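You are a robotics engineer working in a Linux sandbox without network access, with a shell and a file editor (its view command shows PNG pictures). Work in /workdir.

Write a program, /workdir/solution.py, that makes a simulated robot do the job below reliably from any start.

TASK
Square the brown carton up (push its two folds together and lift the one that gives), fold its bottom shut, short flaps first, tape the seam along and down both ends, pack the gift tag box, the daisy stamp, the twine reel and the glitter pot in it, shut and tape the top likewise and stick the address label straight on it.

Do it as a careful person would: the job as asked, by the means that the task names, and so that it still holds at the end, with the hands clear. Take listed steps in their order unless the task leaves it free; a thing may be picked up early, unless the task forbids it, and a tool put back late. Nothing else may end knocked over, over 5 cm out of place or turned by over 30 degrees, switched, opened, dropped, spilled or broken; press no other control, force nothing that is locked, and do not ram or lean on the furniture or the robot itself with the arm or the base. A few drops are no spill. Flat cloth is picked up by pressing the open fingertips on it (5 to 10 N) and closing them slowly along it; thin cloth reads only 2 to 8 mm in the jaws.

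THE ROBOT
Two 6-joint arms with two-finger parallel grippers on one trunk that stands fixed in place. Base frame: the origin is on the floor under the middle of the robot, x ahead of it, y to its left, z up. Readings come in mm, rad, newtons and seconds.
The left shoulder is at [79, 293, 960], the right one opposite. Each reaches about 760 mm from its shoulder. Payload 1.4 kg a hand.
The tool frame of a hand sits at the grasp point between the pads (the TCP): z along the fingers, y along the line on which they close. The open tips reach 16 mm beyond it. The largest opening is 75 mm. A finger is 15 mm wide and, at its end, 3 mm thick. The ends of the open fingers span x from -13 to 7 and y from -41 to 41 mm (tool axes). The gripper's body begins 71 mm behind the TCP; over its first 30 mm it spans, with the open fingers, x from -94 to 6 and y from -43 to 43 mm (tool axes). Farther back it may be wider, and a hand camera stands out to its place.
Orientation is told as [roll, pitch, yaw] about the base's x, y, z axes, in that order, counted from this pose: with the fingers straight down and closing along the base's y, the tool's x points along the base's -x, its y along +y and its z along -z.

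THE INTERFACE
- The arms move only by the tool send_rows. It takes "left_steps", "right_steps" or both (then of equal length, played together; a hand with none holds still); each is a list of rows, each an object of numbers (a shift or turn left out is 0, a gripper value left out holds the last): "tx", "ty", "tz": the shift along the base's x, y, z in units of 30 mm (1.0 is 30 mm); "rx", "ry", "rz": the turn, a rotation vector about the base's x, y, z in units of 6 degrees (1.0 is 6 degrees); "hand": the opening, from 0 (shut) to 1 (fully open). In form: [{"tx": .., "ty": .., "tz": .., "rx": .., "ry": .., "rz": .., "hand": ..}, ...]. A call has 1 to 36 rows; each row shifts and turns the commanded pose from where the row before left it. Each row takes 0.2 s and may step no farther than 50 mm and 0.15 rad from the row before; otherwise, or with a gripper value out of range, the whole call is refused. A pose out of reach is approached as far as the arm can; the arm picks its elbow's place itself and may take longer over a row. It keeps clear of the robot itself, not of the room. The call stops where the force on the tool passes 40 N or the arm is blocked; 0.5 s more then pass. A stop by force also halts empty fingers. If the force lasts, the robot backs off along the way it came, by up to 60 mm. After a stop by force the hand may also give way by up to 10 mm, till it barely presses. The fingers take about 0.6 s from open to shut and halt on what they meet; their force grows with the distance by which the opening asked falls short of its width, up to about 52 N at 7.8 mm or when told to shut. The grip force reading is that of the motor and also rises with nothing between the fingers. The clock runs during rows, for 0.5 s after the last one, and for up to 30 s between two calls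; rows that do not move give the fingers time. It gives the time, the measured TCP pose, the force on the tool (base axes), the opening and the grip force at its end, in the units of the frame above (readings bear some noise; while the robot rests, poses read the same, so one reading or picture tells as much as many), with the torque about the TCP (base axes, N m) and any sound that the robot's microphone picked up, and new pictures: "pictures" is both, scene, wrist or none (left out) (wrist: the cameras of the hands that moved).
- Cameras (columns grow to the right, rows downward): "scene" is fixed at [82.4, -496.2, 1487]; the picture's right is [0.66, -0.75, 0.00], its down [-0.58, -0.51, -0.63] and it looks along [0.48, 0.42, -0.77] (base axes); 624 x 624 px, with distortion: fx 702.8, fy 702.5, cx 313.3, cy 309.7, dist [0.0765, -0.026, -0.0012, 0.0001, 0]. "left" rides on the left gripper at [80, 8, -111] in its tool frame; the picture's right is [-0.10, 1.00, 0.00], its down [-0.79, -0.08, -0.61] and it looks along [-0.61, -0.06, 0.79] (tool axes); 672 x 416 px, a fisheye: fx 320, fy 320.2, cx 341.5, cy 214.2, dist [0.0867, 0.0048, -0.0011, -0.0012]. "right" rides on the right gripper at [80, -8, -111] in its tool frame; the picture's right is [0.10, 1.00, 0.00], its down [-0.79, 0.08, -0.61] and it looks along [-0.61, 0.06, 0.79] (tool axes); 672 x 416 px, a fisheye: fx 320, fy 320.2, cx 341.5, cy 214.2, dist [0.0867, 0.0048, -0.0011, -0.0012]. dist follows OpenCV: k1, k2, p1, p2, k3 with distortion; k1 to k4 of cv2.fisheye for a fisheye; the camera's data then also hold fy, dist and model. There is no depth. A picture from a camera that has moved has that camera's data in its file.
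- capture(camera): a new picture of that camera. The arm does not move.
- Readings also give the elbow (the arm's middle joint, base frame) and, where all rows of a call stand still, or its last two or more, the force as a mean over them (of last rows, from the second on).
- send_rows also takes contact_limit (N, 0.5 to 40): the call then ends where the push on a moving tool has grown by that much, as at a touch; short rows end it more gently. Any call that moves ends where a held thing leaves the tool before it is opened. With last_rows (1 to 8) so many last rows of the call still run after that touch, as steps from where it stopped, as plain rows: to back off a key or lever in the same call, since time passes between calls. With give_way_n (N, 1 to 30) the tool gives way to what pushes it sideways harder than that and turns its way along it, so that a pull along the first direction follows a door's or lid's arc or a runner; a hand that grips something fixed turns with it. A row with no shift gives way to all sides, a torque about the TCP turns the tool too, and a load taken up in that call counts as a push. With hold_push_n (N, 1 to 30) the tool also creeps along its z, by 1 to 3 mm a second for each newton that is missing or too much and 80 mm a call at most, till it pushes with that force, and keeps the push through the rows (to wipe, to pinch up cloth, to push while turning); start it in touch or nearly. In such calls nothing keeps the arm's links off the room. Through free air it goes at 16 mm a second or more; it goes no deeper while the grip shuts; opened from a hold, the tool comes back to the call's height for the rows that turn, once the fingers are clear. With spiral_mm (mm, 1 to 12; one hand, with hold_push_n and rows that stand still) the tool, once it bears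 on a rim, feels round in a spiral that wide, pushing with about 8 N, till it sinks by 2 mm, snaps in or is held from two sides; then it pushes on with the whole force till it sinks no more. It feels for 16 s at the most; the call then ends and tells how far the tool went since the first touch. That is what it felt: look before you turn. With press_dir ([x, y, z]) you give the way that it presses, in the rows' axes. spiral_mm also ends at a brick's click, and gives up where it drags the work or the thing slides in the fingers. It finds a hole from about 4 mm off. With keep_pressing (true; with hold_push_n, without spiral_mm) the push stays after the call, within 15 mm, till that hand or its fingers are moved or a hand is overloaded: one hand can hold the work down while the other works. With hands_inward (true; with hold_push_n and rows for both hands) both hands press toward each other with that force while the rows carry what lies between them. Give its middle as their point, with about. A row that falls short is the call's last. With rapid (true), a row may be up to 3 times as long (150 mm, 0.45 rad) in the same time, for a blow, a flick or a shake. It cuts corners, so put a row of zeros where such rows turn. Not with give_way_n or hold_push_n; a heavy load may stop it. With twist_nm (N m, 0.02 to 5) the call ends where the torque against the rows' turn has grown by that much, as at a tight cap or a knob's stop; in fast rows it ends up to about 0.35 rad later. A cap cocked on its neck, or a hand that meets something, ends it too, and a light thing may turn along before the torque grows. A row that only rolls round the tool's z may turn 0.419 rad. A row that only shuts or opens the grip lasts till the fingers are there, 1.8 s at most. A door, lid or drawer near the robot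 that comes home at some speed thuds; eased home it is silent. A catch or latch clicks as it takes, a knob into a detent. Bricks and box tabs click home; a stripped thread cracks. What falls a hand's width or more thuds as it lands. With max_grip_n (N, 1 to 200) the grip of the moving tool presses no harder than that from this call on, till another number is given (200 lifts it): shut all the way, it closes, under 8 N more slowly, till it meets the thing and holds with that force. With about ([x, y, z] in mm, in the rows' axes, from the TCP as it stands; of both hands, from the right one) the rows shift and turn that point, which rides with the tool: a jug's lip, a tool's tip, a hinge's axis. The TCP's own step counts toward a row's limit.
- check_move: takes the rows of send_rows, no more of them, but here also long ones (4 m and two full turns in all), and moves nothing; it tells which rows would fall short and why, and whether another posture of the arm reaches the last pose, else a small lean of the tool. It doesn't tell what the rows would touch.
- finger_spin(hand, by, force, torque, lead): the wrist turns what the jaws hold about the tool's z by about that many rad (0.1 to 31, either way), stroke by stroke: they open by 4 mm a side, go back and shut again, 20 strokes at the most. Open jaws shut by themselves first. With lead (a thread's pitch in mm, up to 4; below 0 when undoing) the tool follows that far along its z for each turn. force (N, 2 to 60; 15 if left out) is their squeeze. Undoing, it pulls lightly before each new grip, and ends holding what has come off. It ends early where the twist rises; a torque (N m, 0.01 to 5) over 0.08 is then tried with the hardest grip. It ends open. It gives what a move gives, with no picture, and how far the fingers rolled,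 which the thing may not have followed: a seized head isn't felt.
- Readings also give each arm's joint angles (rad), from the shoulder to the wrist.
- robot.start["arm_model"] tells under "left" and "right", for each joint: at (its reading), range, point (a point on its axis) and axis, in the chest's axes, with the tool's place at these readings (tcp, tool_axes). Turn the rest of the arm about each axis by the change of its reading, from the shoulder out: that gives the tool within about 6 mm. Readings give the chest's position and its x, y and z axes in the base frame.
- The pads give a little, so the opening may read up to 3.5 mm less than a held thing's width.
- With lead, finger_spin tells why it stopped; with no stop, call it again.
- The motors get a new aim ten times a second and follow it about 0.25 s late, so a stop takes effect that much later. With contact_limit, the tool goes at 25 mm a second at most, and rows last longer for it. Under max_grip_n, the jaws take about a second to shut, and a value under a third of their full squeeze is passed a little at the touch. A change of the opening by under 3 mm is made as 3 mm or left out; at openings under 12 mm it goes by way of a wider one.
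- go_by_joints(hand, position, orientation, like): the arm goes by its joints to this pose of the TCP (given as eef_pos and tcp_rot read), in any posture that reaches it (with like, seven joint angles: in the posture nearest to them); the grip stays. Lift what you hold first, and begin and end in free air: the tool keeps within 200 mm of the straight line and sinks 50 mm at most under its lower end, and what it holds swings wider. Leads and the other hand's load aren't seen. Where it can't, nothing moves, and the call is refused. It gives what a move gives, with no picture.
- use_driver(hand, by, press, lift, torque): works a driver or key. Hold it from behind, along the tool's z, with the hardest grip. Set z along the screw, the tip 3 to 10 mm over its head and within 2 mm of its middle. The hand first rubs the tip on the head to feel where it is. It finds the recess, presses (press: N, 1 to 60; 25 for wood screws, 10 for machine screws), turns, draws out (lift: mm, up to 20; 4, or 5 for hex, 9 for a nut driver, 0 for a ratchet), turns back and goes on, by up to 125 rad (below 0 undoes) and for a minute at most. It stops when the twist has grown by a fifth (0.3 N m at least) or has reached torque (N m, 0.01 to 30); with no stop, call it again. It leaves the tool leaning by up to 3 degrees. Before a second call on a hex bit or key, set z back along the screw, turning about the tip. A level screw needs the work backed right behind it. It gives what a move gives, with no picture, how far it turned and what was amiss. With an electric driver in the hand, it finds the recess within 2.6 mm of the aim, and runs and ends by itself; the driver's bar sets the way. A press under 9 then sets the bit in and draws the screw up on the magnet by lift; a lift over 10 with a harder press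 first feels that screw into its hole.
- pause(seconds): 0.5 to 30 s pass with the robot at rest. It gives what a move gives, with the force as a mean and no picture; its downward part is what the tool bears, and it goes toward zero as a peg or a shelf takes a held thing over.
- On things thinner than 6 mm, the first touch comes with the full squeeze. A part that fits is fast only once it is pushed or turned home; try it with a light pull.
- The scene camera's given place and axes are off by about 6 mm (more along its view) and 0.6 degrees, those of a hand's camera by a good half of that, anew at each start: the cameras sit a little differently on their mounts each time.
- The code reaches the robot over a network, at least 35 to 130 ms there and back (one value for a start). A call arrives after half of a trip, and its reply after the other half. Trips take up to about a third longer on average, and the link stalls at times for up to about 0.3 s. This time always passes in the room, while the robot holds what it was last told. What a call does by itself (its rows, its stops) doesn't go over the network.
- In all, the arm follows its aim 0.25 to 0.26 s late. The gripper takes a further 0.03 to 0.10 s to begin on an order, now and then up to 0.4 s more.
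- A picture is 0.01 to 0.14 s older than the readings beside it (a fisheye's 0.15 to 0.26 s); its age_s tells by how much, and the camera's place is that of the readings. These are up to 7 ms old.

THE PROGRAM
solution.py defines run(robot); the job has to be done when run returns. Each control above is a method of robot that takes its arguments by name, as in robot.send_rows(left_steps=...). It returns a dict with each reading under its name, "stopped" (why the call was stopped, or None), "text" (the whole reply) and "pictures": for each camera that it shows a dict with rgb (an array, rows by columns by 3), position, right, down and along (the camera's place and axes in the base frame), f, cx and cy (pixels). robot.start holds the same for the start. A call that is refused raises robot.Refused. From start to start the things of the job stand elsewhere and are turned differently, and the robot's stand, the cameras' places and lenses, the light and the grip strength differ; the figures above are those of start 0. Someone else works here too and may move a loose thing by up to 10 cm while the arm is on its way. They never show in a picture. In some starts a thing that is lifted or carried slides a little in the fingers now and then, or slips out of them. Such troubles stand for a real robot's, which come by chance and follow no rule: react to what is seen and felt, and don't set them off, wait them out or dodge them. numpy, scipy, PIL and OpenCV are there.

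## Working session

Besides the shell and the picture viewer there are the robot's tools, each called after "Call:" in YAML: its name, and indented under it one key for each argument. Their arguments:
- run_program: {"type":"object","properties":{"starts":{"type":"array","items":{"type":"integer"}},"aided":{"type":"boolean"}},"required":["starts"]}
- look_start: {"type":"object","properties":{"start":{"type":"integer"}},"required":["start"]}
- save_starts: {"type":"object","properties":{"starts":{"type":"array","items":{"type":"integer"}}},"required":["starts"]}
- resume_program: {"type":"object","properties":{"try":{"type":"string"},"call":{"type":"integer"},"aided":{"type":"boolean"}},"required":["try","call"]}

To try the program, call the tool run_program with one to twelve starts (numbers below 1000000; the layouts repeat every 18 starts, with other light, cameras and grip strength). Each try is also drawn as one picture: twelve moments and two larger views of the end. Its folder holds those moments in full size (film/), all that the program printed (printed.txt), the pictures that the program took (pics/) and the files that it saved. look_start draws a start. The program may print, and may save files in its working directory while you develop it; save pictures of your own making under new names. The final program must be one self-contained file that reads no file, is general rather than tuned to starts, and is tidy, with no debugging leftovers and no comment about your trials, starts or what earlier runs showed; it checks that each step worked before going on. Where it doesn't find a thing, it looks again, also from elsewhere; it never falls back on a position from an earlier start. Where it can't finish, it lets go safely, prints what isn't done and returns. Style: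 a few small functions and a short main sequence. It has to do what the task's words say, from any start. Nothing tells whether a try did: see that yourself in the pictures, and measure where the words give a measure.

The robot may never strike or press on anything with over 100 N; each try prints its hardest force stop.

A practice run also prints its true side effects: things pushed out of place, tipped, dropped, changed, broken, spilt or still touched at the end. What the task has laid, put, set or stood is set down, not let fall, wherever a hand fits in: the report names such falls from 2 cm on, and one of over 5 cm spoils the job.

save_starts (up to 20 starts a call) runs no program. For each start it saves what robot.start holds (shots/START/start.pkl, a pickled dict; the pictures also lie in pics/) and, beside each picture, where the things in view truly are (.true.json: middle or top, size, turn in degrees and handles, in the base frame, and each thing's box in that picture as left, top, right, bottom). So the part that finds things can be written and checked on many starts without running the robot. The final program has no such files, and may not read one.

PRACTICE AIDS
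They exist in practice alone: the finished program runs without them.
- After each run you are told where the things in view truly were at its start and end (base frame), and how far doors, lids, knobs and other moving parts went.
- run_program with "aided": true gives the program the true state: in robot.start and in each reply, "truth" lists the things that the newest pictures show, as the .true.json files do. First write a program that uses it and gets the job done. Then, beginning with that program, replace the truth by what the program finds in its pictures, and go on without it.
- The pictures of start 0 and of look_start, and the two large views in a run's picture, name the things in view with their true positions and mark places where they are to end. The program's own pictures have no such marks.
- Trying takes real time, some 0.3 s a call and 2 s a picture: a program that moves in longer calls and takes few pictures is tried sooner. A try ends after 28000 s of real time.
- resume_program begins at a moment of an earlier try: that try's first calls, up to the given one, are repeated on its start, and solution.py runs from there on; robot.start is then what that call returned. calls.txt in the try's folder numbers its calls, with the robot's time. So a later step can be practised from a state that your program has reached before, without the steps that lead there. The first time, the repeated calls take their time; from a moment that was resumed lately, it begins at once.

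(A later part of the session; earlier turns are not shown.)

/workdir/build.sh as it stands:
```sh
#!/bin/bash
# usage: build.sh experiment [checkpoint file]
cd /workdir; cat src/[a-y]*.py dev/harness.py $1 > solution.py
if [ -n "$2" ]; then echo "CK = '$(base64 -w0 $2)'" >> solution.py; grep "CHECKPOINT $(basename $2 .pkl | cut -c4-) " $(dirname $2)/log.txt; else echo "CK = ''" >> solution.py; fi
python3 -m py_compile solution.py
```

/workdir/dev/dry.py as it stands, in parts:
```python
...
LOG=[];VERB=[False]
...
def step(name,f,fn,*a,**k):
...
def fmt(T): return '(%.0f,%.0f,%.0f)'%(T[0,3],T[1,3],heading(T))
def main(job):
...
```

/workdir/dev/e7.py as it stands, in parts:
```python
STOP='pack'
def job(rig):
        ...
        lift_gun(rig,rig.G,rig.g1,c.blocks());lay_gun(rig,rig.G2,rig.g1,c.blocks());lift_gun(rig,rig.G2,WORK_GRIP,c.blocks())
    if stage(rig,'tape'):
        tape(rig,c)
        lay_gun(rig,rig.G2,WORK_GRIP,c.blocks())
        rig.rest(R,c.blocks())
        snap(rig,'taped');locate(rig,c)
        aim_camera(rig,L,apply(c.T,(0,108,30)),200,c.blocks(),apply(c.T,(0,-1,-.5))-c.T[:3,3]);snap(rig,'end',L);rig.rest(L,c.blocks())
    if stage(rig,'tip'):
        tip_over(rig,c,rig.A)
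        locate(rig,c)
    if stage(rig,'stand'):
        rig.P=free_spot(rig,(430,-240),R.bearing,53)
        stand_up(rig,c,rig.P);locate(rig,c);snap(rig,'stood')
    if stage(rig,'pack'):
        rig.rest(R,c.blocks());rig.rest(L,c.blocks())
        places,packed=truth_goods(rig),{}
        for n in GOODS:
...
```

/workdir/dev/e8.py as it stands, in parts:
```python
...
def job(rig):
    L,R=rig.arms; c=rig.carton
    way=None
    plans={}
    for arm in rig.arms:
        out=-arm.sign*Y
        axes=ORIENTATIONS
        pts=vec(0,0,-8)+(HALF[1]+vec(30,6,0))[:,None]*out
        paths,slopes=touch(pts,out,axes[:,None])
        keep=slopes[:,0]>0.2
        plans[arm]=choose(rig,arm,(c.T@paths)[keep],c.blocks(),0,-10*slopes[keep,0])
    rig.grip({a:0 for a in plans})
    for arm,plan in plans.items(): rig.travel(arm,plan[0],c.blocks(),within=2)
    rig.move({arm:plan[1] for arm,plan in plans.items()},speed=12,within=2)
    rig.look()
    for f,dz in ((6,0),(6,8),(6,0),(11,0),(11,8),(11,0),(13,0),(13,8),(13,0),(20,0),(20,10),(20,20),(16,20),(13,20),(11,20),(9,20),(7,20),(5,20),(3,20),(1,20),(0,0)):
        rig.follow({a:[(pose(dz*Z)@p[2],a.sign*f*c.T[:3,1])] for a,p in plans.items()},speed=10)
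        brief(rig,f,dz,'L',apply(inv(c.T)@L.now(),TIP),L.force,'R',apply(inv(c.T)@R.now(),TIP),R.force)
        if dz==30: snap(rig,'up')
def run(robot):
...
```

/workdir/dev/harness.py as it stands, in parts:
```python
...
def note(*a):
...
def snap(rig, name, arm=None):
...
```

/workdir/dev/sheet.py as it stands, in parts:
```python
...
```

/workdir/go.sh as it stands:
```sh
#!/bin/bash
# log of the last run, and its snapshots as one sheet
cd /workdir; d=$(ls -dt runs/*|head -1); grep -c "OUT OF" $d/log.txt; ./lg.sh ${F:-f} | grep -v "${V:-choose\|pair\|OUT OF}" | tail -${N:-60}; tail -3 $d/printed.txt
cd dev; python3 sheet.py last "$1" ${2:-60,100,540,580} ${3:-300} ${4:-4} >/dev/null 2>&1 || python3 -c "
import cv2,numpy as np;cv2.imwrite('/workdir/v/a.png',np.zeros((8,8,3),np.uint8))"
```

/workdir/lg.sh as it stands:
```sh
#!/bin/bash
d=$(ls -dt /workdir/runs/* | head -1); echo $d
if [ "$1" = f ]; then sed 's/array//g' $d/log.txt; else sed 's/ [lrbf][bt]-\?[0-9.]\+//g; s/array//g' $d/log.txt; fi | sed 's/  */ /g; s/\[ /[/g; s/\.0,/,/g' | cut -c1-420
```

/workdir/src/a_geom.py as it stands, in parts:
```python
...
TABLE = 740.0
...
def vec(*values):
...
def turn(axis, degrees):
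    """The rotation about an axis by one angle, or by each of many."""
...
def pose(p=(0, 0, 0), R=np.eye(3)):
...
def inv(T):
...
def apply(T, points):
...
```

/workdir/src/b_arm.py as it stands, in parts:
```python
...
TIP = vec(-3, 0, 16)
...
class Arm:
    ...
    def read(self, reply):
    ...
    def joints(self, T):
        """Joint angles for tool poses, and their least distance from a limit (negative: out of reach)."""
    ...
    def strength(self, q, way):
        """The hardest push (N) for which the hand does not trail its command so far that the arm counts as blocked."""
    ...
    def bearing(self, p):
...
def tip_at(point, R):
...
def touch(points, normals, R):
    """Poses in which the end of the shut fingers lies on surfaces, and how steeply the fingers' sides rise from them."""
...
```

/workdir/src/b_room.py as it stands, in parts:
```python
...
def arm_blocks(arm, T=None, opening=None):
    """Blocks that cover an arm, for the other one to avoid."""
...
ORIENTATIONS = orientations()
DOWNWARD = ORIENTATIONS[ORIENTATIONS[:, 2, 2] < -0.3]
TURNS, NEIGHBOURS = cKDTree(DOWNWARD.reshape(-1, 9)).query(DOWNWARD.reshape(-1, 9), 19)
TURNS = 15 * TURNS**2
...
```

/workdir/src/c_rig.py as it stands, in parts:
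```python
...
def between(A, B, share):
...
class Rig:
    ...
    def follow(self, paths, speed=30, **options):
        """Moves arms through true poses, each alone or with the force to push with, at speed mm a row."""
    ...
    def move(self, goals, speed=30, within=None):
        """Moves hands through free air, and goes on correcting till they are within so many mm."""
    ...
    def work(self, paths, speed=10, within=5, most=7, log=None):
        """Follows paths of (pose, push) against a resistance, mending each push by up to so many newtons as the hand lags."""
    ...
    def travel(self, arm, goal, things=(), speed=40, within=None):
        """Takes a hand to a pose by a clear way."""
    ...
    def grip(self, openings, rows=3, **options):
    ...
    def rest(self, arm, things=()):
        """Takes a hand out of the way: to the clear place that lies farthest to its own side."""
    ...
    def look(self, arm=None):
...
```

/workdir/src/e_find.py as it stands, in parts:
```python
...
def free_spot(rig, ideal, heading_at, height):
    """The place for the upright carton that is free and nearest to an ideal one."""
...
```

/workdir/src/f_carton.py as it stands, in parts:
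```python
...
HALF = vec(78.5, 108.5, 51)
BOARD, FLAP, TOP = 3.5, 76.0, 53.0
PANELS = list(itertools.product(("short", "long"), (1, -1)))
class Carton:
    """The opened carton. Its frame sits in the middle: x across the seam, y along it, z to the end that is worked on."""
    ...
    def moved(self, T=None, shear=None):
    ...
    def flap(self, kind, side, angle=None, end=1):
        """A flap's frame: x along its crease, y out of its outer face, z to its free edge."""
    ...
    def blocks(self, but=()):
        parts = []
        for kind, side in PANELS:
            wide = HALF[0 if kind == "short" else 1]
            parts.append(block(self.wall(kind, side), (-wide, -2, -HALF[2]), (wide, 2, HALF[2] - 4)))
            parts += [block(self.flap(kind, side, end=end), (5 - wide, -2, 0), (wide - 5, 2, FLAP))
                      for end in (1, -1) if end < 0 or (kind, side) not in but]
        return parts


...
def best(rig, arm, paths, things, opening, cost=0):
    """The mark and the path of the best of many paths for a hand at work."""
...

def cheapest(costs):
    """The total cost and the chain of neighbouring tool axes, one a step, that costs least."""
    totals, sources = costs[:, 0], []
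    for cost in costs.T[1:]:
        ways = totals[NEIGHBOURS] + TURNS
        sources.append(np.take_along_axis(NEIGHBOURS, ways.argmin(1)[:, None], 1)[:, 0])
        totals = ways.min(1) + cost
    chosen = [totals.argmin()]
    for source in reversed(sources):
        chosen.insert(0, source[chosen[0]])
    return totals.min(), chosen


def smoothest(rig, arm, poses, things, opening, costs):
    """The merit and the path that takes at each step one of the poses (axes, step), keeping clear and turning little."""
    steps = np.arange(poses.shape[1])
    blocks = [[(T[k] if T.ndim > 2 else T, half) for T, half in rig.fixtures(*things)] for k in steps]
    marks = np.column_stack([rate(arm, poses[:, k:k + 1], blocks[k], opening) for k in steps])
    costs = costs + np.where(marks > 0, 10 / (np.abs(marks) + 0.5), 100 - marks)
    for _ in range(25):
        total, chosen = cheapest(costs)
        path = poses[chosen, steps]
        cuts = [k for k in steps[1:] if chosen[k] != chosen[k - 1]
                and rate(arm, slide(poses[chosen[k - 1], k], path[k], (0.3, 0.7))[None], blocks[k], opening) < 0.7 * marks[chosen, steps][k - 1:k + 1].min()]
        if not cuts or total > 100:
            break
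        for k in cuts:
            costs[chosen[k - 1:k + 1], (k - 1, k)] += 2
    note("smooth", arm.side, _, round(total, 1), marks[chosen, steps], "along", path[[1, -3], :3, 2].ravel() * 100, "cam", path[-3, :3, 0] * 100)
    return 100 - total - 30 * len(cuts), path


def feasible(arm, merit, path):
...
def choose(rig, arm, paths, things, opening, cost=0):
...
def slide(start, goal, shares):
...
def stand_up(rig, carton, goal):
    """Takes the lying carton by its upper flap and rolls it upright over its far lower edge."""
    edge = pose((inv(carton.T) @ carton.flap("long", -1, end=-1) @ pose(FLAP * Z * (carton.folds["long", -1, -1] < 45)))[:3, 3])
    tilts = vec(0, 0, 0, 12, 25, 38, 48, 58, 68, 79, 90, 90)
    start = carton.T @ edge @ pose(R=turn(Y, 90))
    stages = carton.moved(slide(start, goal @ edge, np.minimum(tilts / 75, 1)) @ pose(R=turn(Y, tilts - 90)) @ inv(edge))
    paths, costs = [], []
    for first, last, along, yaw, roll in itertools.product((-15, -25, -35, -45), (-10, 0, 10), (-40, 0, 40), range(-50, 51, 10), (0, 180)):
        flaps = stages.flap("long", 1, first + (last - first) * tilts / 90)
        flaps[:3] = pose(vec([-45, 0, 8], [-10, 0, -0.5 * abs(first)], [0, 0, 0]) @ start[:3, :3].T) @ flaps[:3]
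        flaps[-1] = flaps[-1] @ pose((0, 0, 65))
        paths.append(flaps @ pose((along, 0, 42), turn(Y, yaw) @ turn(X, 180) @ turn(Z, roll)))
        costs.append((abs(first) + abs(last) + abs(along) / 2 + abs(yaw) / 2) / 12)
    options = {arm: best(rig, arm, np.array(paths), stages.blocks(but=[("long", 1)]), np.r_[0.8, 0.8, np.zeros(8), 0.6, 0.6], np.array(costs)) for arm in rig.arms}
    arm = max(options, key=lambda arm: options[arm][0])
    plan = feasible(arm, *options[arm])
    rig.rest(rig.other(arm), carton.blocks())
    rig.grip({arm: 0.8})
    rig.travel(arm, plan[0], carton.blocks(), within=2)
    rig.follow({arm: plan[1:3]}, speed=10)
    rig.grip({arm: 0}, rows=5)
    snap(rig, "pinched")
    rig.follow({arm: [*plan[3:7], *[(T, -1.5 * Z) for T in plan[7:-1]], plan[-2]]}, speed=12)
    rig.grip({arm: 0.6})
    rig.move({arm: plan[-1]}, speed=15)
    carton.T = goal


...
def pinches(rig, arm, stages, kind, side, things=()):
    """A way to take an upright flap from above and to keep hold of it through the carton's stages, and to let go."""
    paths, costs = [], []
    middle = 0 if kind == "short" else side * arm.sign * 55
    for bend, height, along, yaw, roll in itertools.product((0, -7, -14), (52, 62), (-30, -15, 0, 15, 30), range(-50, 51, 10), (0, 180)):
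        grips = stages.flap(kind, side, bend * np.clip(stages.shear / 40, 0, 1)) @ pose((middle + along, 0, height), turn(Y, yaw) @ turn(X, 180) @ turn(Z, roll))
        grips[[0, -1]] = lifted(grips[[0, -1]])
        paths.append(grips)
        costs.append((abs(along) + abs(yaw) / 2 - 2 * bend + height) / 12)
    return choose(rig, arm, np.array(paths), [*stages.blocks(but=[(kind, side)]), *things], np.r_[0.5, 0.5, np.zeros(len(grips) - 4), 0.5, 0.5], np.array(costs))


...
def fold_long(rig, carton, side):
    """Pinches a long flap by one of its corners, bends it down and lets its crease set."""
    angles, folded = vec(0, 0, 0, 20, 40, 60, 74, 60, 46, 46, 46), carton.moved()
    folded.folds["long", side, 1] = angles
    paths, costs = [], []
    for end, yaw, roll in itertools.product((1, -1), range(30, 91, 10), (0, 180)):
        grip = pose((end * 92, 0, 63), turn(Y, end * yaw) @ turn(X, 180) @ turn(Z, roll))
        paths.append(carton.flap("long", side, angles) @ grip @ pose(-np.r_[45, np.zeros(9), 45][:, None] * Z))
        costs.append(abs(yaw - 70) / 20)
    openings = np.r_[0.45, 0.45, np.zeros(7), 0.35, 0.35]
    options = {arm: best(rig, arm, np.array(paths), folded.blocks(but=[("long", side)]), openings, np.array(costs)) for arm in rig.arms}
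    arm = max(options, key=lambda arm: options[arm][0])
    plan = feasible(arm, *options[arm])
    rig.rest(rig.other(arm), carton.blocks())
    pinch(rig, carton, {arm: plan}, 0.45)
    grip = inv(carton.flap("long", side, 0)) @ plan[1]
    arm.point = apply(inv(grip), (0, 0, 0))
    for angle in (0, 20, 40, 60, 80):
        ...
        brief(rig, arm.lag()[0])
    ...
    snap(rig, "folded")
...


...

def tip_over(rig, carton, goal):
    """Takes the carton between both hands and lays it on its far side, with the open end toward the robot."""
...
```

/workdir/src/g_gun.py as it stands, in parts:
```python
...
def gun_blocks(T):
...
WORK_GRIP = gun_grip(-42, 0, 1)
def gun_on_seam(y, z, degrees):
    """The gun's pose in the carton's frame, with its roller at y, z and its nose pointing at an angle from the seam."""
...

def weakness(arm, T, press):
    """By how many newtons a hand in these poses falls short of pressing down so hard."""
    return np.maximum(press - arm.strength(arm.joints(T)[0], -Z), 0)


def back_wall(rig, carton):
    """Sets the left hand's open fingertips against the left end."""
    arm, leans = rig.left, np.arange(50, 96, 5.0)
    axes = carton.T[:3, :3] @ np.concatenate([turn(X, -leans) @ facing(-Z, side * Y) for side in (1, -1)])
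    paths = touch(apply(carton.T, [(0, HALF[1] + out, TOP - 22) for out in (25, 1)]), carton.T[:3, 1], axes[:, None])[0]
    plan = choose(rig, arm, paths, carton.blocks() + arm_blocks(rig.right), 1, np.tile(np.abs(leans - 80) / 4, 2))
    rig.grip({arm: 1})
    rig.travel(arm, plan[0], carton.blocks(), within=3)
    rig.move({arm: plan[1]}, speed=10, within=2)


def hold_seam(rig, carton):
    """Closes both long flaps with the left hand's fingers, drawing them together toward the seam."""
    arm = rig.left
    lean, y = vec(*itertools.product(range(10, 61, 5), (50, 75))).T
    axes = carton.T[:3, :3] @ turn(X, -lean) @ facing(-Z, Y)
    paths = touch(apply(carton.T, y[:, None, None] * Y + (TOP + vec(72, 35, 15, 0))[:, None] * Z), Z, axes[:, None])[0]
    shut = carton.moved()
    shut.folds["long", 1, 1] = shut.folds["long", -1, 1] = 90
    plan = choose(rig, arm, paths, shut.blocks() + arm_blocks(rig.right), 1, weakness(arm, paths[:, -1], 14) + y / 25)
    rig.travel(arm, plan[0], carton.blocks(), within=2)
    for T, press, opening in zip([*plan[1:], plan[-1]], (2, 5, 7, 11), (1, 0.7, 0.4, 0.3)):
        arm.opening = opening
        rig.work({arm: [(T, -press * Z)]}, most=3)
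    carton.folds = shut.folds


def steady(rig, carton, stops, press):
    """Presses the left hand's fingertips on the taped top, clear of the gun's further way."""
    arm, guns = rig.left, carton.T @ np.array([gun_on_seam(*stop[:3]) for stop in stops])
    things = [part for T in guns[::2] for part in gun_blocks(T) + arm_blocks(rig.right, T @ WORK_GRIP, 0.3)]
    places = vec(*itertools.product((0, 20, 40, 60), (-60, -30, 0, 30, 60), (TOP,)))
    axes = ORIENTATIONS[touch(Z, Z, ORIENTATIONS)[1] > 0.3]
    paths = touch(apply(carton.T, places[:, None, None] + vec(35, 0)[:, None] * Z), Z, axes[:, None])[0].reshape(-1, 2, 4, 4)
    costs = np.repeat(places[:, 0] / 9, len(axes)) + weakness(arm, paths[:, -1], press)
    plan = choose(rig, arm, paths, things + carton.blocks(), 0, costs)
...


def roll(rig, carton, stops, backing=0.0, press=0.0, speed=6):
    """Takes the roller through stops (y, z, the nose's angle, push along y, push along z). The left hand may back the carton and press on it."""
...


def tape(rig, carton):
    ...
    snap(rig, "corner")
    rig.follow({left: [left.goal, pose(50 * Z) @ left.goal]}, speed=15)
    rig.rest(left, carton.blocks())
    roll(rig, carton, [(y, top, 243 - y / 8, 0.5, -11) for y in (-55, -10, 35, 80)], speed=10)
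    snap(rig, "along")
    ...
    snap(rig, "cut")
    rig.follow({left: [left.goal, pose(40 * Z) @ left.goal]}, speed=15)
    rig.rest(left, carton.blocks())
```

```bash
cd /workdir; python3 - <<'E'
s=open('src/f_carton.py').read()
i=s.index('def tip_over')
s=s[:i]+'''def weakness(arm, T, press):
    """By how many newtons a hand in these poses falls short of pressing down so hard."""
    return np.maximum(press - arm.strength(arm.joints(T)[0], -Z), 0)


def press_top(rig, arm, carton, places, press, things):
    """Presses shut fingertips on the taped top, at one of the places (x, y, cost) where they are clear of these things."""
    axes = ORIENTATIONS[touch(Z, Z, ORIENTATIONS)[1] > 0.3]
    points = places[:, None, None] * (1, 1, 0) + (TOP + vec(35, 0))[:, None] * Z
    paths = touch(apply(carton.T, points), Z, axes[:, None])[0].reshape(-1, 2, 4, 4)
    plan = choose(rig, arm, paths, things + carton.blocks(), 0, np.repeat(places[:, 2], len(axes)) + weakness(arm, paths[:, -1], press))
    note("press at", apply(inv(carton.T) @ plan[1], TIP), weakness(arm, plan[1], press))
    rig.grip({arm: 0})
    rig.travel(arm, plan[0], carton.blocks(), within=2)
    rig.work({arm: [(plan[1], -5 * Z), (plan[1], -press * Z)]})


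def lift_off(rig, arm, carton):
    rig.follow({arm: [arm.goal, pose(45 * Z) @ arm.goal]}, speed=15)
    rig.rest(arm, carton.blocks())


def tip_over(rig, carton, spot):
    """Takes the carton by a corner of the near flap on which it stands, and lays it on its far side."""
    left, right = rig.arms
    tilts = vec(0, 0, 0, 12, 25, 38, 51, 64, 77, 90, 90, 90)
    corners = vec(*itertools.product((-HALF[0], HALF[0]), (0,), (-HALF[2] - FLAP, HALF[2] + 2)))
    options = []
    for swing in (0, 15, 30):
        stages = carton.moved(slide(carton.T, spot @ pose(R=turn(Z, swing)), tilts / 90) @ pose(R=turn(Y, tilts)))
        stages.T[:, 2, 3] = TABLE - (stages.T[:, 2, :3] @ corners.T).min(1)
        paths, costs = [], []
        for lean, depth, last in itertools.product(range(26, 45, 3), (32, 37, 42), (0, 10, 20)):
            bends = np.interp(tilts, (0, 12, 38, 90), (0, -10, 0, last))
            paths.append(stages.flap("long", -1, bends, -1) @ tip_at(vec(-86, 0, depth), turn(Y, 90 - lean)))
            paths[-1][[0, 1, -1], :3, 3] += vec(55, 30, 55)[:, None] * stages.T[[0, 1, -1], :3, 1]
            costs.append(swing / 10 + last / 10 - depth / 5)
        things = stages.blocks(but=[("long", -1, -1), ("short", 1, -1)])
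        options.append((*best(rig, left, np.array(paths), things, np.r_[0.35, 0.35, 0.35, np.zeros(7), 0.35, 0.35], np.array(costs)), stages.T[-1]))
    merit, plan, end = max(options, key=lambda option: option[0])
    feasible(left, merit, plan)
    places = vec(*[(x, y, abs(y) / 15) for x in (-55, -40) for y in (-60, -30, 0, 30)])
    press_top(rig, right, carton, places, 22, [part for T in plan[:3] for part in arm_blocks(left, T, 0.35)])
    rig.grip({left: 0.35})
    rig.travel(left, plan[0], carton.blocks(), within=2)
    rig.move({left: plan[1]}, speed=10, within=2)
    snap(rig, "before")
    rig.work({left: [(between(plan[1], plan[2], share), -3 * share * carton.T[:3, 1]) for share in (0.5, 1)]}, speed=6, within=3, most=3)
    rig.grip({left: 0}, rows=5)
    snap(rig, "pinched")
    note("width", left.width)
    lift_off(rig, right, carton)
    rig.follow({left: [*plan[2:6]]}, speed=12)
    snap(rig, "half")
    rig.follow({left: [*plan[6:-1]]}, speed=12)
    snap(rig, "down")
    rig.grip({left: 0.35})
    rig.move({left: plan[-1]}, speed=12)
    carton.T = end @ pose(R=turn(Y, 180))
    carton.folds = {(kind, side * (-1 if kind == "long" else 1), -end): angle for (kind, side, end), angle in carton.folds.items()}
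    carton.folds["short", 1, 1] = 15
'''
s=s.replace("""for end in (1, -1) if end < 0 or (kind, side) not in but]""","""for end in (1, -1) if (kind, side, end) not in but]""")
s=s.replace('but=[("long", 1)]','but=[("long", 1, 1)]').replace('but=[(kind, side)]','but=[(kind, side, 1)]').replace('but=[("long", side)]','but=[("long", side, 1)]')
open('src/f_carton.py','w').write(s)
s=open('src/g_gun.py').read()
i=s.index('def weakness');j=s.index('def back_wall');s=s[:i]+s[j:]
i=s.index('def steady');j=s.index('def roll')
s=s[:i]+'''def steady(rig, carton, stops, press):
    """Presses the left hand's fingertips on the taped top, clear of the gun's further way."""
    guns = carton.T @ np.array([gun_on_seam(*stop[:3]) for stop in stops[::2]])
    things = [part for T in guns for part in gun_blocks(T) + arm_blocks(rig.right, T @ WORK_GRIP, 0.3)]
    press_top(rig, rig.left, carton, vec(*[(x, y, x / 9) for x in (0, 20, 40, 60) for y in (-60, -30, 0, 30, 60)]), press, things)


'''+s[j:]
s=s.replace('''    rig.follow({left: [left.goal, pose(50 * Z) @ left.goal]}, speed=15)
    rig.rest(left, carton.blocks())
''','''    lift_off(rig, left, carton)
''').replace('''    rig.follow({left: [left.goal, pose(40 * Z) @ left.goal]}, speed=15)
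    rig.rest(left, carton.blocks())
''','''    lift_off(rig, left, carton)
''')
open('src/g_gun.py','w').write(s)
s=open('dev/e7.py').read()
s=s.replace("tip_over(rig,c,rig.A)","tip_over(rig,c,rig.B)")
open('dev/e7.py','w').write(s)
E
cat > dev/d2.py <<'E'
from dry import *
def job(rig,d,f):
    L,R=rig.arms
    B=free_spot(rig,(450,-70),lambda p:R.bearing(p)+27,127)
    LOG.append(' B'+fmt(B))
    c=Carton(B)
    for k in PANELS: c.folds[(*k,1)]=90
    rig.rest(L,c.blocks());rig.rest(R,c.blocks())
    step('tip',f,tip_over,rig,c,B)
    P=free_spot(rig,(430,-240),R.bearing,53)
    LOG.append('P'+fmt(P))
    step('stand',f,stand_up,rig,c,P)
main(job)
E
cd dev; OMP_NUM_THREADS=1 python3 d2.py 16 v;  OMP_NUM_THREADS=1 python3 d2.py all
```

```text
    tip
      best left 0 / 63 mark -46.9 along [ 56. -45. -69.] cam [ 54. -43.  72.]
        limit at step 2 [-66.  41.  34. -28.  19. 161.]
      best left 0 / 63 mark -46.9 along [ 56. -45. -69.] cam [ 54. -43.  72.]
        limit at step 2 [-66.  41.  34. -28.  19. 161.]
      best left 0 / 63 mark -46.9 along [ 56. -45. -69.] cam [ 54. -43.  72.]
        limit at step 2 [-66.  41.  34. -28.  19. 161.]
      best right 3635 / 12312 mark 7.1 along [ 25.  59. -77.] cam [-17. -75. -64.]
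      press at [-32.65   2.27  59.45] 0.0
      OUT OF REACH left -0.6844889018699973 [282.72 -91.43 799.18] [-1.23  0.64  0.82 -0.61  0.39  2.74]
      OUT OF REACH left -0.672271597106036 [286.72 -96.42 807.95] [-1.22  0.62  0.8  -0.6   0.38  2.73]
      OUT OF REACH left -0.6844889018699973 [282.72 -91.43 799.18] [-1.23  0.64  0.82 -0.61  0.39  2.74]
      OUT OF REACH left -0.672271597106036 [286.72 -96.42 807.95] [-1.22  0.62  0.8  -0.6   0.38  2.73]
      OUT OF REACH left -0.6844889018699964 [282.72 -91.43 799.18] [-1.23  0.64  0.82 -0.61  0.39  2.74]
      OUT OF REACH left -0.7156323003640956 [ 305.11 -109.71  800.31] [-1.18  0.67  0.71 -0.56  0.36  2.78]
      OUT OF REACH left -0.7156323003640956 [ 302.76 -108.64  803.44] [-1.19  0.66  0.72 -0.57  0.37  2.78]
      OUT OF REACH left -0.7145871972888322 [ 305.14 -109.68  800.31] [-1.18  0.67  0.71 -0.56  0.36  2.77]
      OUT OF REACH left -0.7156323003640956 [ 303.35 -110.14  808.16] [-1.19  0.65  0.72 -0.57  0.37  2.78]
      OUT OF REACH left -0.7322109903912302 [ 321.26 -122.84  808.22] [-1.16  0.69  0.64 -0.55  0.35  2.79]
      OUT OF REACH left -0.7317380958503641 [ 318.5  -121.97  807.42] [-1.16  0.69  0.65 -0.54  0.35  2.79]
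      OUT OF REACH left -0.7315490152274338 [ 318.82 -121.99  807.9 ] [-1.16  0.69  0.65 -0.54  0.35  2.79]
      OUT OF REACH left -0.746728400794674 [ 335.17 -134.97  816.56] [-1.14  0.71  0.58 -0.53  0.34  2.81]
      OUT OF REACH left -0.7468191724622475 [ 333.8  -133.56  813.16] [-1.14  0.71  0.58 -0.52  0.34  2.81]
      OUT OF REACH left -0.7468662935344672 [ 333.55 -133.38  812.64] [-1.14  0.71  0.58 -0.52  0.34  2.81]
      width 0.0
      OUT OF REACH left -0.7474209294563279 [ 328.79 -128.53  801.07] [-1.14  0.72  0.59 -0.5   0.33  2.81]
      OUT OF REACH left -0.28053229359574594 [ 311.61 -147.07  896.91] [-1.07  0.47  0.72 -0.66 -0.15  2.34]
      OUT OF REACH left -0.29628101429519993 [287.11 -85.5  905.65] [-0.95  0.76  1.04 -1.83 -0.49  1.56]
    stand
      best left 0 / 792 mark -11.0 along [ 99.   0. -17.] cam [ -4.  98. -20.]
        step 10 block 15 [147.   4.  76.] ball 31 of 59 [ 441. -153.  923.]
      best right 90 / 792 mark 7.3 along [ 69.  59. -42.] cam [-67.  74.  -7.]
      OUT OF REACH left -0.14693420927345358 [316.81 -81.93 918.79] [-0.9   0.66  1.01 -1.68 -0.46  1.49]
16  B(449,-125,51) |tip l-47! r7 OOR! P(429,-240,9) |stand r7 OOR! t88 cpu3
1  B(440,-71,58) |tip l-40! r7 OOR! P(431,-241,9) |stand r8 OOR! t94 cpu2
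0  B(451,-84,56) |tip l-44! r7 OOR! P(431,-239,9) |stand r8 OOR! t93 cpu3
3  B(448,-85,56) |tip l-43! r7 OOR! P(428,-240,9) |stand r8 OOR! t92 cpu3
2  B(452,-68,58) |tip l-43! r7 OOR! P(422,-173,19) |stand r8 OOR! t90 cpu2
5  B(574,45,61) |tip l-61! r4 OOR! P(584,28,32) |stand l5 OOR! t93 cpu2
4  B(482,-120,50) |tip l-52! r7 OOR! P(441,-245,8) |stand r7 OOR! t82 cpu3
7  B(449,-118,52) |tip l-46! r7 OOR! P(429,-238,10) |stand r7 OOR! t83 cpu2
6  B(451,-68,58) |tip l-42! r7 OOR! P(428,-238,10) |stand r8 OOR! t85 cpu2
9  B(449,-69,58) |tip l-42! r7 OOR! P(429,-239,9) |stand r8 OOR! t86 cpu2
8  B(452,-130,50) |tip l-48! r7 OOR! P(428,-240,9) |stand r7 OOR! t83 cpu2
11  B(464,-89,55) |tip l-47! r7 OOR! P(429,-239,9) |stand r8 OOR! t90 cpu3
10  B(400,-86,59) |tip l-32! r7 OOR! P(430,-241,9) |stand r8 OOR! t87 cpu3
13  B(544,-3,59) |tip l-57! r4 OOR! P(562,-13,30) |stand l5 OOR! t93 cpu2
12  B(448,-68,58) |tip l-42! r7 OOR! P(427,-193,16) |stand r8 OOR! t90 cpu2
15  B(465,-124,50) |tip l-50! r7 OOR! P(430,-239,9) |stand r8 OOR! t83 cpu3
14  B(575,47,61) |tip l-61! r4 OOR! P(586,29,32) |stand l5 OOR! t93 cpu2
17  B(453,-125,51) |tip l-48! r7 OOR! P(430,-240,9) |stand r7 OOR! t83 cpu3
16  B(449,-125,51) |tip l-47! r7 OOR! P(429,-240,9) |stand r7 OOR! t88 cpu3
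```

```bash
cd /workdir; python3 - <<'E'
s=open('dev/e8.py').read()
s=s.replace("vec(0,0,-8)","vec(-52,0,-28)")
import re
s=re.sub(r"for f,dz in .*:\n","for f,dz in ((6,0),(6,10),(6,20),(6,30),(6,0),(10,0),(10,10),(10,20),(10,30),(10,0),(0,0)):\n",s)
s=s.replace("if dz==30: snap(rig,'up')","if dz==30 and f==6: snap(rig,'up');snap(rig,'L',L);snap(rig,'R',R);rig.look()")
open('dev/e8.py','w').write(s)
E
./build.sh dev/e8.py runs/069_start16/ck_tip.pkl
```

```text
[349] CHECKPOINT tip t 561.4
```

Call:
resume_program:
  try: "runs/069_start16"
  call: 349
  aided: true

```text
start 16: the program ran to its end; ended at 595 s after 26 calls; force stops 0; side effects: carton right is still touched; carton left is still touched; picture: runs/073_start16/film.png
truly, at the start (base frame, mm): brown carton middle [425.0, -140.0, 742.0], turned -90.0 degrees; gift tag box middle [422.0, 160.0, 758.0], turned -90.0 degrees; brown carton inside top [380.0, -140.0, 818.0], turned -90.0 degrees; daisy stamp middle [338.0, 83.0, 756.0], turned -90.0 degrees; twine reel middle [338.0, 167.0, 761.0], turned -90.0 degrees; glitter pot middle [422.0, 75.0, 761.0], turned -90.0 degrees; address label middle [579.0, 105.0, 815.0], turned -90.0 degrees; brown carton left bottom flap middle [340.0, -110.0, 748.0], turned to 0.0 degrees (shut 90.0, open 0.0); brown carton front bottom flap middle [336.0, -140.0, 742.0], turned to 0.0 degrees (shut 90.0, open 0.0); picking tray middle [380.0, 125.0, 746.0], turned -90.0 degrees; brown carton left wall middle [425.0, -110.0, 748.0], turned to 2.0 degrees (shut 90.0, open 0.0); brown carton back bottom flap middle [336.0, -290.0, 751.0], turned to 0.0 degrees (shut 90.0, open 0.0); brown carton left top flap middle [510.0, -110.0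, 748.0], turned to 0.0 degrees (shut 90.0, open 0.0); brown carton back wall middle [425.0, -290.0, 751.0], turned to 178.0 degrees (shut 90.0, open 0.0); brown carton front top flap middle [514.0, -140.0, 742.0], turned to 0.0 degrees (shut 90.0, open 0.0); brown carton right bottom flap middle [340.0, -320.0, 744.0], turned to -0.0 degrees (shut 90.0, open 0.0)
truly, at the end (base frame, mm): brown carton middle [423.0, -190.0, 866.0], turned -37.0 degrees; gift tag box middle [422.0, 161.0, 758.0], turned -90.0 degrees; twine reel middle [338.0, 168.0, 761.0], turned -90.0 degrees; address label middle [579.0, 105.0, 815.0], turned -90.0 degrees; brown carton left wall middle [387.0, -66.0, 866.0], turned to 87.4 degrees (shut 90.0, open 0.0); brown carton right wall middle [557.0, -196.0, 866.0], turned to 87.4 degrees (shut 90.0, open 0.0); brown carton left top flap middle [387.0, -66.0, 782.0], turned to -0.5 degrees (shut 90.0, open 0.0); brown carton right top flap middle [557.0, -195.0, 782.0], turned to 0.7 degrees (shut 90.0, open 0.0); brown carton left bottom flap middle [416.0, -91.0, 913.0], turned to 89.9 degrees (shut 90.0, open 0.0); brown carton right bottom flap middle [528.0, -171.0, 913.0], turned to 89.9 degrees (shut 90.0, open 0.0); brown carton front top flap middle [423.0, -190.0, 778.0], turned to 0.6 degrees (shut 90.0, open 0.0); brown carton front bottom flap middle [446.0, -160.0, 917.0], turned to 90.1 degrees (shut 90.0, open 0.0); brown carton back bottom flap middle [498.0, -102.0, 917.0], turned to 90.2 degrees (shut 90.0, open 0.0); brown carton back wall middle [521.0, -72.0, 866.0], turned to 92.6 degrees (shut 90.0, open 0.0); brown carton back top flap middle [521.0, -72.0, 778.0], turned to 0.3 degrees (shut 90.0, open 0.0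); blue tape gun middle [426.0, -482.0, 769.0], turned 44.0 degrees
truly, parts that move: brown carton left bottom flap turns from 90 (shut) to 0 (open) degrees: 0 at the start, 0 to 90 on the way, 89.9 at the end; brown carton front bottom flap turns from 90 (shut) to 0 (open) degrees: 0 at the start, 0 to 90.2 on the way, 90.1 at the end; brown carton left wall turns from 90 (shut) to 0 (open) degrees: 2 at the start, 2 to 87.5 on the way, 87.4 at the end; brown carton back bottom flap turns from 90 (shut) to 0 (open) degrees: 0 at the start, 0 to 90.3 on the way, 90.2 at the end; brown carton left top flap turns from 90 (shut) to 0 (open) degrees: 0 at the start, -0.5 to 0 on the way, -0.5 at the end; brown carton back wall turns from 90 (shut) to 0 (open) degrees: 178 at the start, 92.5 to 178 on the way, 92.6 at the end; brown carton front top flap turns from 90 (shut) to 0 (open) degrees: 0 at the start, 0 to 0.6 on the way, 0.6 at the end; brown carton right bottom flap turns from 90 (shut) to 0 (open) degrees: -0 at the start, -0 to 90 on the way, 89.9 at the end
```

```bash
cd /workdir; V=zzz N=45 ./go.sh "" 100,40,560,500 480 3 | sed 's/rb90 lb90 fb90 bb90//'
```

```text
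0
/workdir/runs/073_start16
[350] choose left 136 of 1161 mark 5.7 cost -7.4 along [54.7 -67.2 -50. ] cam [68.6 70.2 -19.3]
[350] choose right 15 of 1161 mark 4.4 cost -2.3 along [30.8 80.9 -50. ] cam [-92.7 37.3 3.2]
[359] [422, -192, 866.0] -36.0 90 lb90 rb90 fb90 bb90 lw88 6 0 L [-55.5 111.1 -28.3] [-6.9 6.4 4.2] R [-47.5 -117.2 -31.1] [6.9 -4.9 -1.9]
[360] [421, -190, 867.0] -37.0 90 lb90 rb90 fb90 bb90 lw88 6 10 L [-54.8 112.6 -26.3] [-3.9 2.5 -3. ] R [-48. -116. -24.] [4.3 -4.6 -2.8]
[361] [425, -186, 878.0] -36.0 94 lb90 rb90 fb90 bb90 lw88 6 20 L [-51.7 112.9 -17.3] [-3.4 2.8 -1.9] R [-48.1 -115.8 -13.3] [2.3 -0.6 -1.8]
[362] [427, -184, 889.0] -36.0 99 lb90 rb90 fb90 bb90 lw88 6 30 L [-51.7 113.1 -8.3] [-5.6 4.2 -4.2] R [-48.2 -115.7 -3.9] [4.8 -3.2 -2. ]
[363] up ([427, -184, 889.0], -36, 99) lb90 rb90 fb90 bb90 lt-0 rt1 ft1 lw88 rw88 bw93 | L [337.9 -102.8 857.7] [-5.6 4.2 -4.2] R [520.4 -240.8 862.1] [4.8 -3.2 -2. ]
[365] L ([427, -184, 889.0], -36, 99) lb90 rb90 fb90 bb90 lt-0 rt1 ft1 bt0 lw88 rw88 bw93 | L [337.9 -102.8 857.7] [-5.7 4.4 -3.6] R [520.4 -240.8 862.1] [4.3 -3.6 -2.3]
[367] R ([427, -184, 890.0], -36, 99) lb90 rb90 fb90 bb90 lt-0 rt1 ft1 bt0 lw88 rw88 bw93 | L [338.2 -103.4 858.4] [-6.1 3.5 -4. ] R [520.9 -240.9 862.6] [5.5 -4.5 -2.5]
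[369] [423, -192, 866.0] -37.0 90 lb90 rb90 fb90 bb90 lw88 6 0 L [-53.6 110.4 -30.3] [-3.7 3.2 2. ] R [-47.2 -118.2 -27.1] [6.1 -5.3 1.2]
[370] [424, -191, 866.0] -37.0 90 lb90 rb90 fb90 bb90 lw88 10 0 L [-51.9 110.8 -31.1] [-6.6 4.7 2. ] R [-47. -118. -28.3] [10.4 -6.9 0.7]
[371] [422, -188, 869.0] -37.0 91 lb90 rb90 fb90 bb90 lw88 10 10 L [-51.3 113. -27.7] [-6.9 3.4 -6.2] R [-48. -116. -23.6] [8.1 -6. -1.8]
[372] [424, -185, 881.0] -37.0 96 lb90 rb90 fb90 bb90 lw88 10 20 L [-51.1 113.4 -18.1] [-7.2 6.9 -3.9] R [-48.5 -115.1 -13.4] [8.9 -6.8 -2.8]
[373] [426, -183, 893.0] -37.0 100 lb90 rb90 fb90 bb90 lw88 10 30 L [-50.4 113.7 -9.2] [-8.4 6.6 -4.3] R [-48.4 -115.5 -3.7] [7.5 -5.5 -2.5]
[374] [423, -190, 866.0] -37.0 90 lb90 rb90 fb90 bb90 lw88 10 0 L [-51.4 112. -31.7] [-7.6 4.9 2.6] R [-47.8 -116.8 -28.9] [7.4 -6. 1.7]
[375] [423, -190, 866.0] -37.0 90 lb90 rb90 fb90 bb90 lw87 0 0 L [-54.8 111.8 -31. ] [0.1 -0.5 2.9] R [-48. -118. -31.8] [-5.8 1.7 2.1]
```

View /workdir/v/a.png

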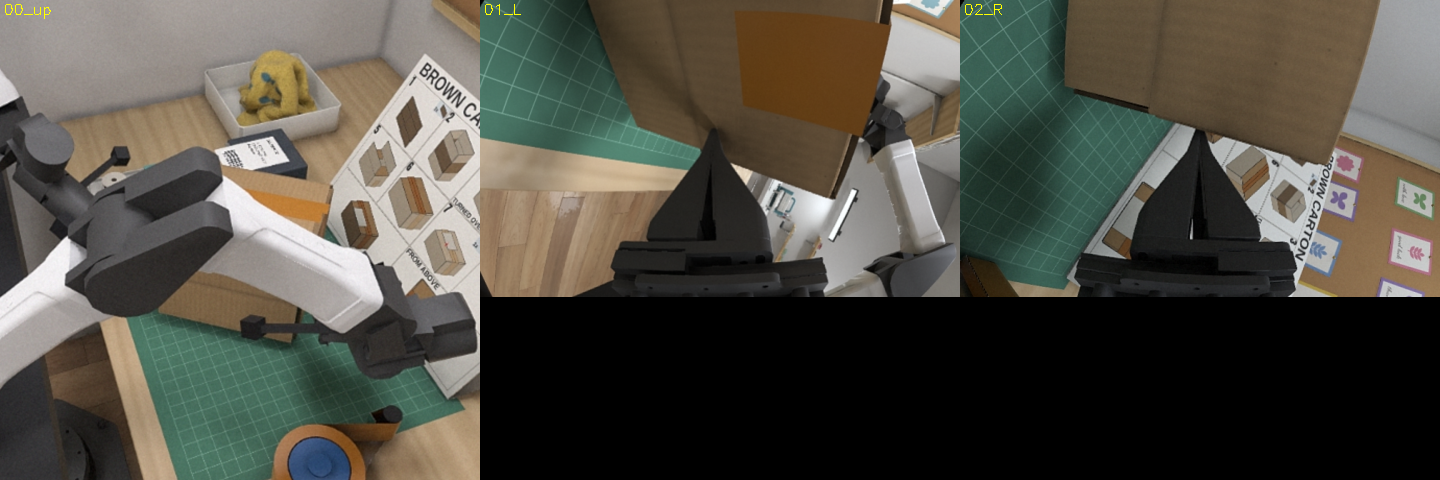

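```bash
cd /workdir; python3 - <<'E'
s=open('src/f_carton.py').read()
i=s.index('def tip_over')
s=s[:i]+'''def turn_over(rig, carton, spot):
    """Takes the carton between two fingertips, beside the tape, lets it swing down and rolls it onto its taped end."""
    pivot, edge = vec(-50, 0, -28), vec(HALF[0], 0, TOP)
    tilts = vec(0, 0, 0, 0, 0, 0, 0, 20, 40, 70, 100, 135, 99, 110, 122, 136, 150, 165, 180, 180, 180)
    ground = pose((TABLE - spot[2, 3]) * Z) @ spot
    upright = slide(carton.T, pose((carton.T[2, 3] - TABLE) * Z) @ ground, vec(0, 0, 0, 0, 1, 2, 3) / 3) @ pose(pivot)
    arc = turn(Y, tilts[12:]) @ (pivot - edge) * (1.06, 1, 1) - (HALF[0] + 8) * X
    hanging = vec([-50, 0, 135], [-50, 0, 158], [-50, 0, 170], [-90, 0, 170], [arc[0, 0], 0, 170])
    axles = np.concatenate([upright, ground @ pose(np.vstack([hanging, arc]))])
    stages = carton.moved(axles @ pose(R=turn(Y, tilts)) @ pose(-pivot))
    squeezes, presses = np.r_[0, 0, 0, np.full(16, 8), 0, 0], np.r_[np.zeros(12), np.full(7, 1.5), 0, 0]
    paths = {}
    for arm in rig.arms:
        outs = -arm.sign * axles[:, :3, 1]
        poses, slopes = touch(axles[:, :3, 3] + (HALF[1] + np.r_[30, 6, np.zeros(18), 30])[:, None] * outs, outs, DOWNWARD[:, None])
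        plan = feasible(arm, *smoothest(rig, arm, poses, stages.blocks(), 0, 10 * np.maximum(0.2 - slopes, 0), 5))
        paths[arm] = list(zip(plan, -squeezes[:, None] * outs - presses[:, None] * Z))
    rig.grip({arm: 0 for arm in paths})
    for arm, path in paths.items():
        rig.travel(arm, path[0][0], carton.blocks(), within=2)
    rig.move({arm: path[1][0] for arm, path in paths.items()}, speed=12, within=2)
    for part in (slice(2, 4), slice(4, 7), slice(7, 9), slice(9, 10), slice(10, 12), slice(12, 13), slice(13, 16), slice(16, 19), slice(19, None)):
        rig.follow({arm: path[part] for arm, path in paths.items()}, speed=10)
        snap(rig, "turn")
    carton.T = spot
    carton.folds = {(kind, side * (-1 if kind == "long" else 1), -end): angle for (kind, side, end), angle in carton.folds.items()}
'''
s=s.replace('''def cheapest(costs):''','''def cheapest(costs, stiffness):''').replace("totals[NEIGHBOURS] + TURNS","totals[NEIGHBOURS] + stiffness * TURNS").replace("def smoothest(rig, arm, poses, things, opening, costs):","def smoothest(rig, arm, poses, things, opening, costs, stiffness=1):").replace("cheapest(costs)\n","cheapest(costs, stiffness)\n")
open('src/f_carton.py','w').write(s)
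s=open('dev/e7.py').read()
s=s.replace("tip_over(rig,c,rig.B)","turn_over(rig,c,free_spot(rig,(440,-70),lambda p:(R.bearing(p)+L.bearing(p))/2+10,53))")
s=s.replace("STOP='pack'","STOP='stand'")
open('dev/e7.py','w').write(s)
E
cat > dev/d2.py <<'E'
from dry import *
def job(rig,d,f):
    L,R=rig.arms
    B=free_spot(rig,(450,-70),lambda p:R.bearing(p)+27,127)
    LOG.append(' B'+fmt(B))
    c=Carton(B)
    for k in PANELS: c.folds[(*k,1)]=90
    rig.rest(L,c.blocks());rig.rest(R,c.blocks())
    S=free_spot(rig,(440,-70),lambda p:(R.bearing(p)+L.bearing(p))/2+10,53);LOG.append(' S'+fmt(S))
    step('tip',f,turn_over,rig,c,S)
main(job)
E
cd dev; OMP_NUM_THREADS=1 python3 d2.py 16 v|head -30;  OMP_NUM_THREADS=1 python3 d2.py all
```

```text
    tip
      smooth left 0 35.2 [6.69 5.68 4.23 4.23 5.4  6.03 6.06 6.06 6.06 6.06 5.98 5.61 5.38 5.75 5.99 6.07 6.12 6.17 4.12 4.12 5.09] along [ 41.9  -64.13 -64.28  41.9  -64.13 -64.28] cam [-74.72 -64.57  15.72]
      smooth right 0 31.1 [ 8.64  6.06  3.78  3.78  5.74  6.41  6.58  6.58  6.58  6.58  6.58  6.59  6.59  6.58  6.58  6.58  6.58  6.58  6.58  6.58 10.02] along [ 18.81  74.26 -64.28  18.81  74.26 -64.28] cam [-75.2   52.99  39.21]
16  B(449,-125,51)  S(439,-105,0) |tip l65 r69 t41 cpu2
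0  B(451,-84,56)  S(446,-74,3) |tip l67 r68 t42 cpu2
1  B(440,-71,58)  S(440,-71,3) |tip l52 r68 t42 cpu2
2  B(452,-68,58)  S(442,-68,4) |tip l55 r67 t43 cpu2
3  B(448,-85,56)  S(439,-70,3) |tip l67 r68 t42 cpu2
4  B(482,-120,50)  S(432,-114,-1) |tip l70 r68 t42 cpu2
5  B(574,45,61)  S(563,77,16) |tip l71 r-31! t47 cpu2
7  B(449,-118,52)  S(440,-108,-0) |tip l67 r69 t41 cpu2
6  B(451,-68,58)  S(441,-68,4) |tip l58 r67 t43 cpu2
8  B(452,-130,50)  S(442,-110,-0) |tip l61 r69 t41 cpu2
9  B(449,-69,58)  S(439,-69,4) |tip l59 r68 t43 cpu2
11  B(464,-89,55)  S(439,-69,4) |tip l67 r68 t42 cpu2
10  B(400,-86,59)  S(440,-71,3) |tip l49 r68 t42 cpu2
13  B(544,-3,59)  S(540,36,13) |tip l71 r58 t47 cpu2
12  B(448,-68,58)  S(438,-68,4) |tip l60 r67 t44 cpu2
15  B(465,-124,50)  S(440,-104,0) |tip l69 r69 t41 cpu2
14  B(575,47,61)  S(564,79,17) |tip l71 r-32! t46 cpu2
17  B(453,-125,51)  S(443,-105,0) |tip l64 r69 t42 cpu2
16  B(449,-125,51)  S(439,-105,0) |tip l65 r69 t41 cpu2
```

```bash
cd /workdir; ./build.sh dev/e7.py runs/069_start16/ck_tip.pkl
```

```text
[349] CHECKPOINT tip t 561.4
```

Call:
resume_program:
  try: "runs/069_start16"
  call: 349
  aided: true

```text
start 16: the program ran to its end; ended at 602 s after 29 calls; force stops 0; side effects: none; picture: runs/074_start16/film.png
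truly, at the start (base frame, mm): brown carton middle [425.0, -140.0, 742.0], turned -90.0 degrees; gift tag box middle [422.0, 160.0, 758.0], turned -90.0 degrees; brown carton inside top [380.0, -140.0, 818.0], turned -90.0 degrees; daisy stamp middle [338.0, 83.0, 756.0], turned -90.0 degrees; twine reel middle [338.0, 167.0, 761.0], turned -90.0 degrees; glitter pot middle [422.0, 75.0, 761.0], turned -90.0 degrees; address label middle [579.0, 105.0, 815.0], turned -90.0 degrees; brown carton left bottom flap middle [340.0, -110.0, 748.0], turned to 0.0 degrees (shut 90.0, open 0.0); brown carton front bottom flap middle [336.0, -140.0, 742.0], turned to 0.0 degrees (shut 90.0, open 0.0); picking tray middle [380.0, 125.0, 746.0], turned -90.0 degrees; brown carton left wall middle [425.0, -110.0, 748.0], turned to 2.0 degrees (shut 90.0, open 0.0); brown carton back bottom flap middle [336.0, -290.0, 751.0], turned to 0.0 degrees (shut 90.0, open 0.0); brown carton left top flap middle [510.0, -110.0, 748.0], turned to 0.0 degrees (shut 90.0, open 0.0); brown carton back wall middle [425.0, -290.0, 751.0], turned to 178.0 degrees (shut 90.0, open 0.0); brown carton front top flap middle [514.0, -140.0, 742.0], turned to 0.0 degrees (shut 90.0, open 0.0); brown carton right bottom flap middle [340.0, -320.0, 744.0], turned to -0.0 degrees (shut 90.0, open 0.0)
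truly, at the end (base frame, mm): brown carton middle [479.0, -162.0, 866.0], turned -50.0 degrees; gift tag box middle [422.0, 161.0, 758.0], turned -90.0 degrees; brown carton inside top [537.0, -113.0, 911.0], turned -50.0 degrees; daisy stamp middle [338.0, 84.0, 756.0], turned -90.0 degrees; twine reel middle [338.0, 168.0, 761.0], turned -90.0 degrees; glitter pot middle [422.0, 76.0, 761.0], turned -90.0 degrees; address label middle [579.0, 105.0, 815.0], turned -90.0 degrees; brown carton left wall middle [471.0, -33.0, 866.0], turned to 87.5 degrees (shut 90.0, open 0.0); brown carton left top flap middle [471.0, -33.0, 782.0], turned to -0.5 degrees (shut 90.0, open 0.0); brown carton front top flap middle [479.0, -162.0, 778.0], turned to 0.1 degrees (shut 90.0, open 0.0); brown carton right wall middle [608.0, -197.0, 866.0], turned to 87.5 degrees (shut 90.0, open 0.0); brown carton right top flap middle [608.0, -197.0, 782.0], turned to 0.7 degrees (shut 90.0, open 0.0); label feeder middle [605.0, 105.0, 777.0], turned -90.0 degrees; brown carton left bottom flap middle [494.0, -64.0, 913.0], turned to 89.9 degrees (shut 90.0, open 0.0); brown carton front bottom flap middle [508.0, -138.0, 917.0], turned to 90.1 degrees (shut 90.0, open 0.0); brown carton right bottom flap middle [585.0, -167.0, 913.0], turned to 89.9 degrees (shut 90.0, open 0.0)
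truly, parts that move: brown carton left bottom flap turns from 90 (shut) to 0 (open) degrees: 0 at the start, 0 to 90 on the way, 89.9 at the end; brown carton front bottom flap turns from 90 (shut) to 0 (open) degrees: 0 at the start, 0 to 90.2 on the way, 90.1 at the end; brown carton left wall turns from 90 (shut) to 0 (open) degrees: 2 at the start, 2 to 87.5 on the way, 87.5 at the end; brown carton back bottom flap turns from 90 (shut) to 0 (open) degrees: 0 at the start, 0 to 90.3 on the way, 90.3 at the end; brown carton left top flap turns from 90 (shut) to 0 (open) degrees: 0 at the start, -0.5 to 0 on the way, -0.5 at the end; brown carton back wall turns from 90 (shut) to 0 (open) degrees: 178 at the start, 92.5 to 178 on the way, 92.5 at the end; brown carton front top flap turns from 90 (shut) to 0 (open) degrees: 0 at the start, 0 to 0.6 on the way, 0.1 at the end; brown carton right bottom flap turns from 90 (shut) to 0 (open) degrees: -0 at the start, -0 to 90 on the way, 89.9 at the end
```

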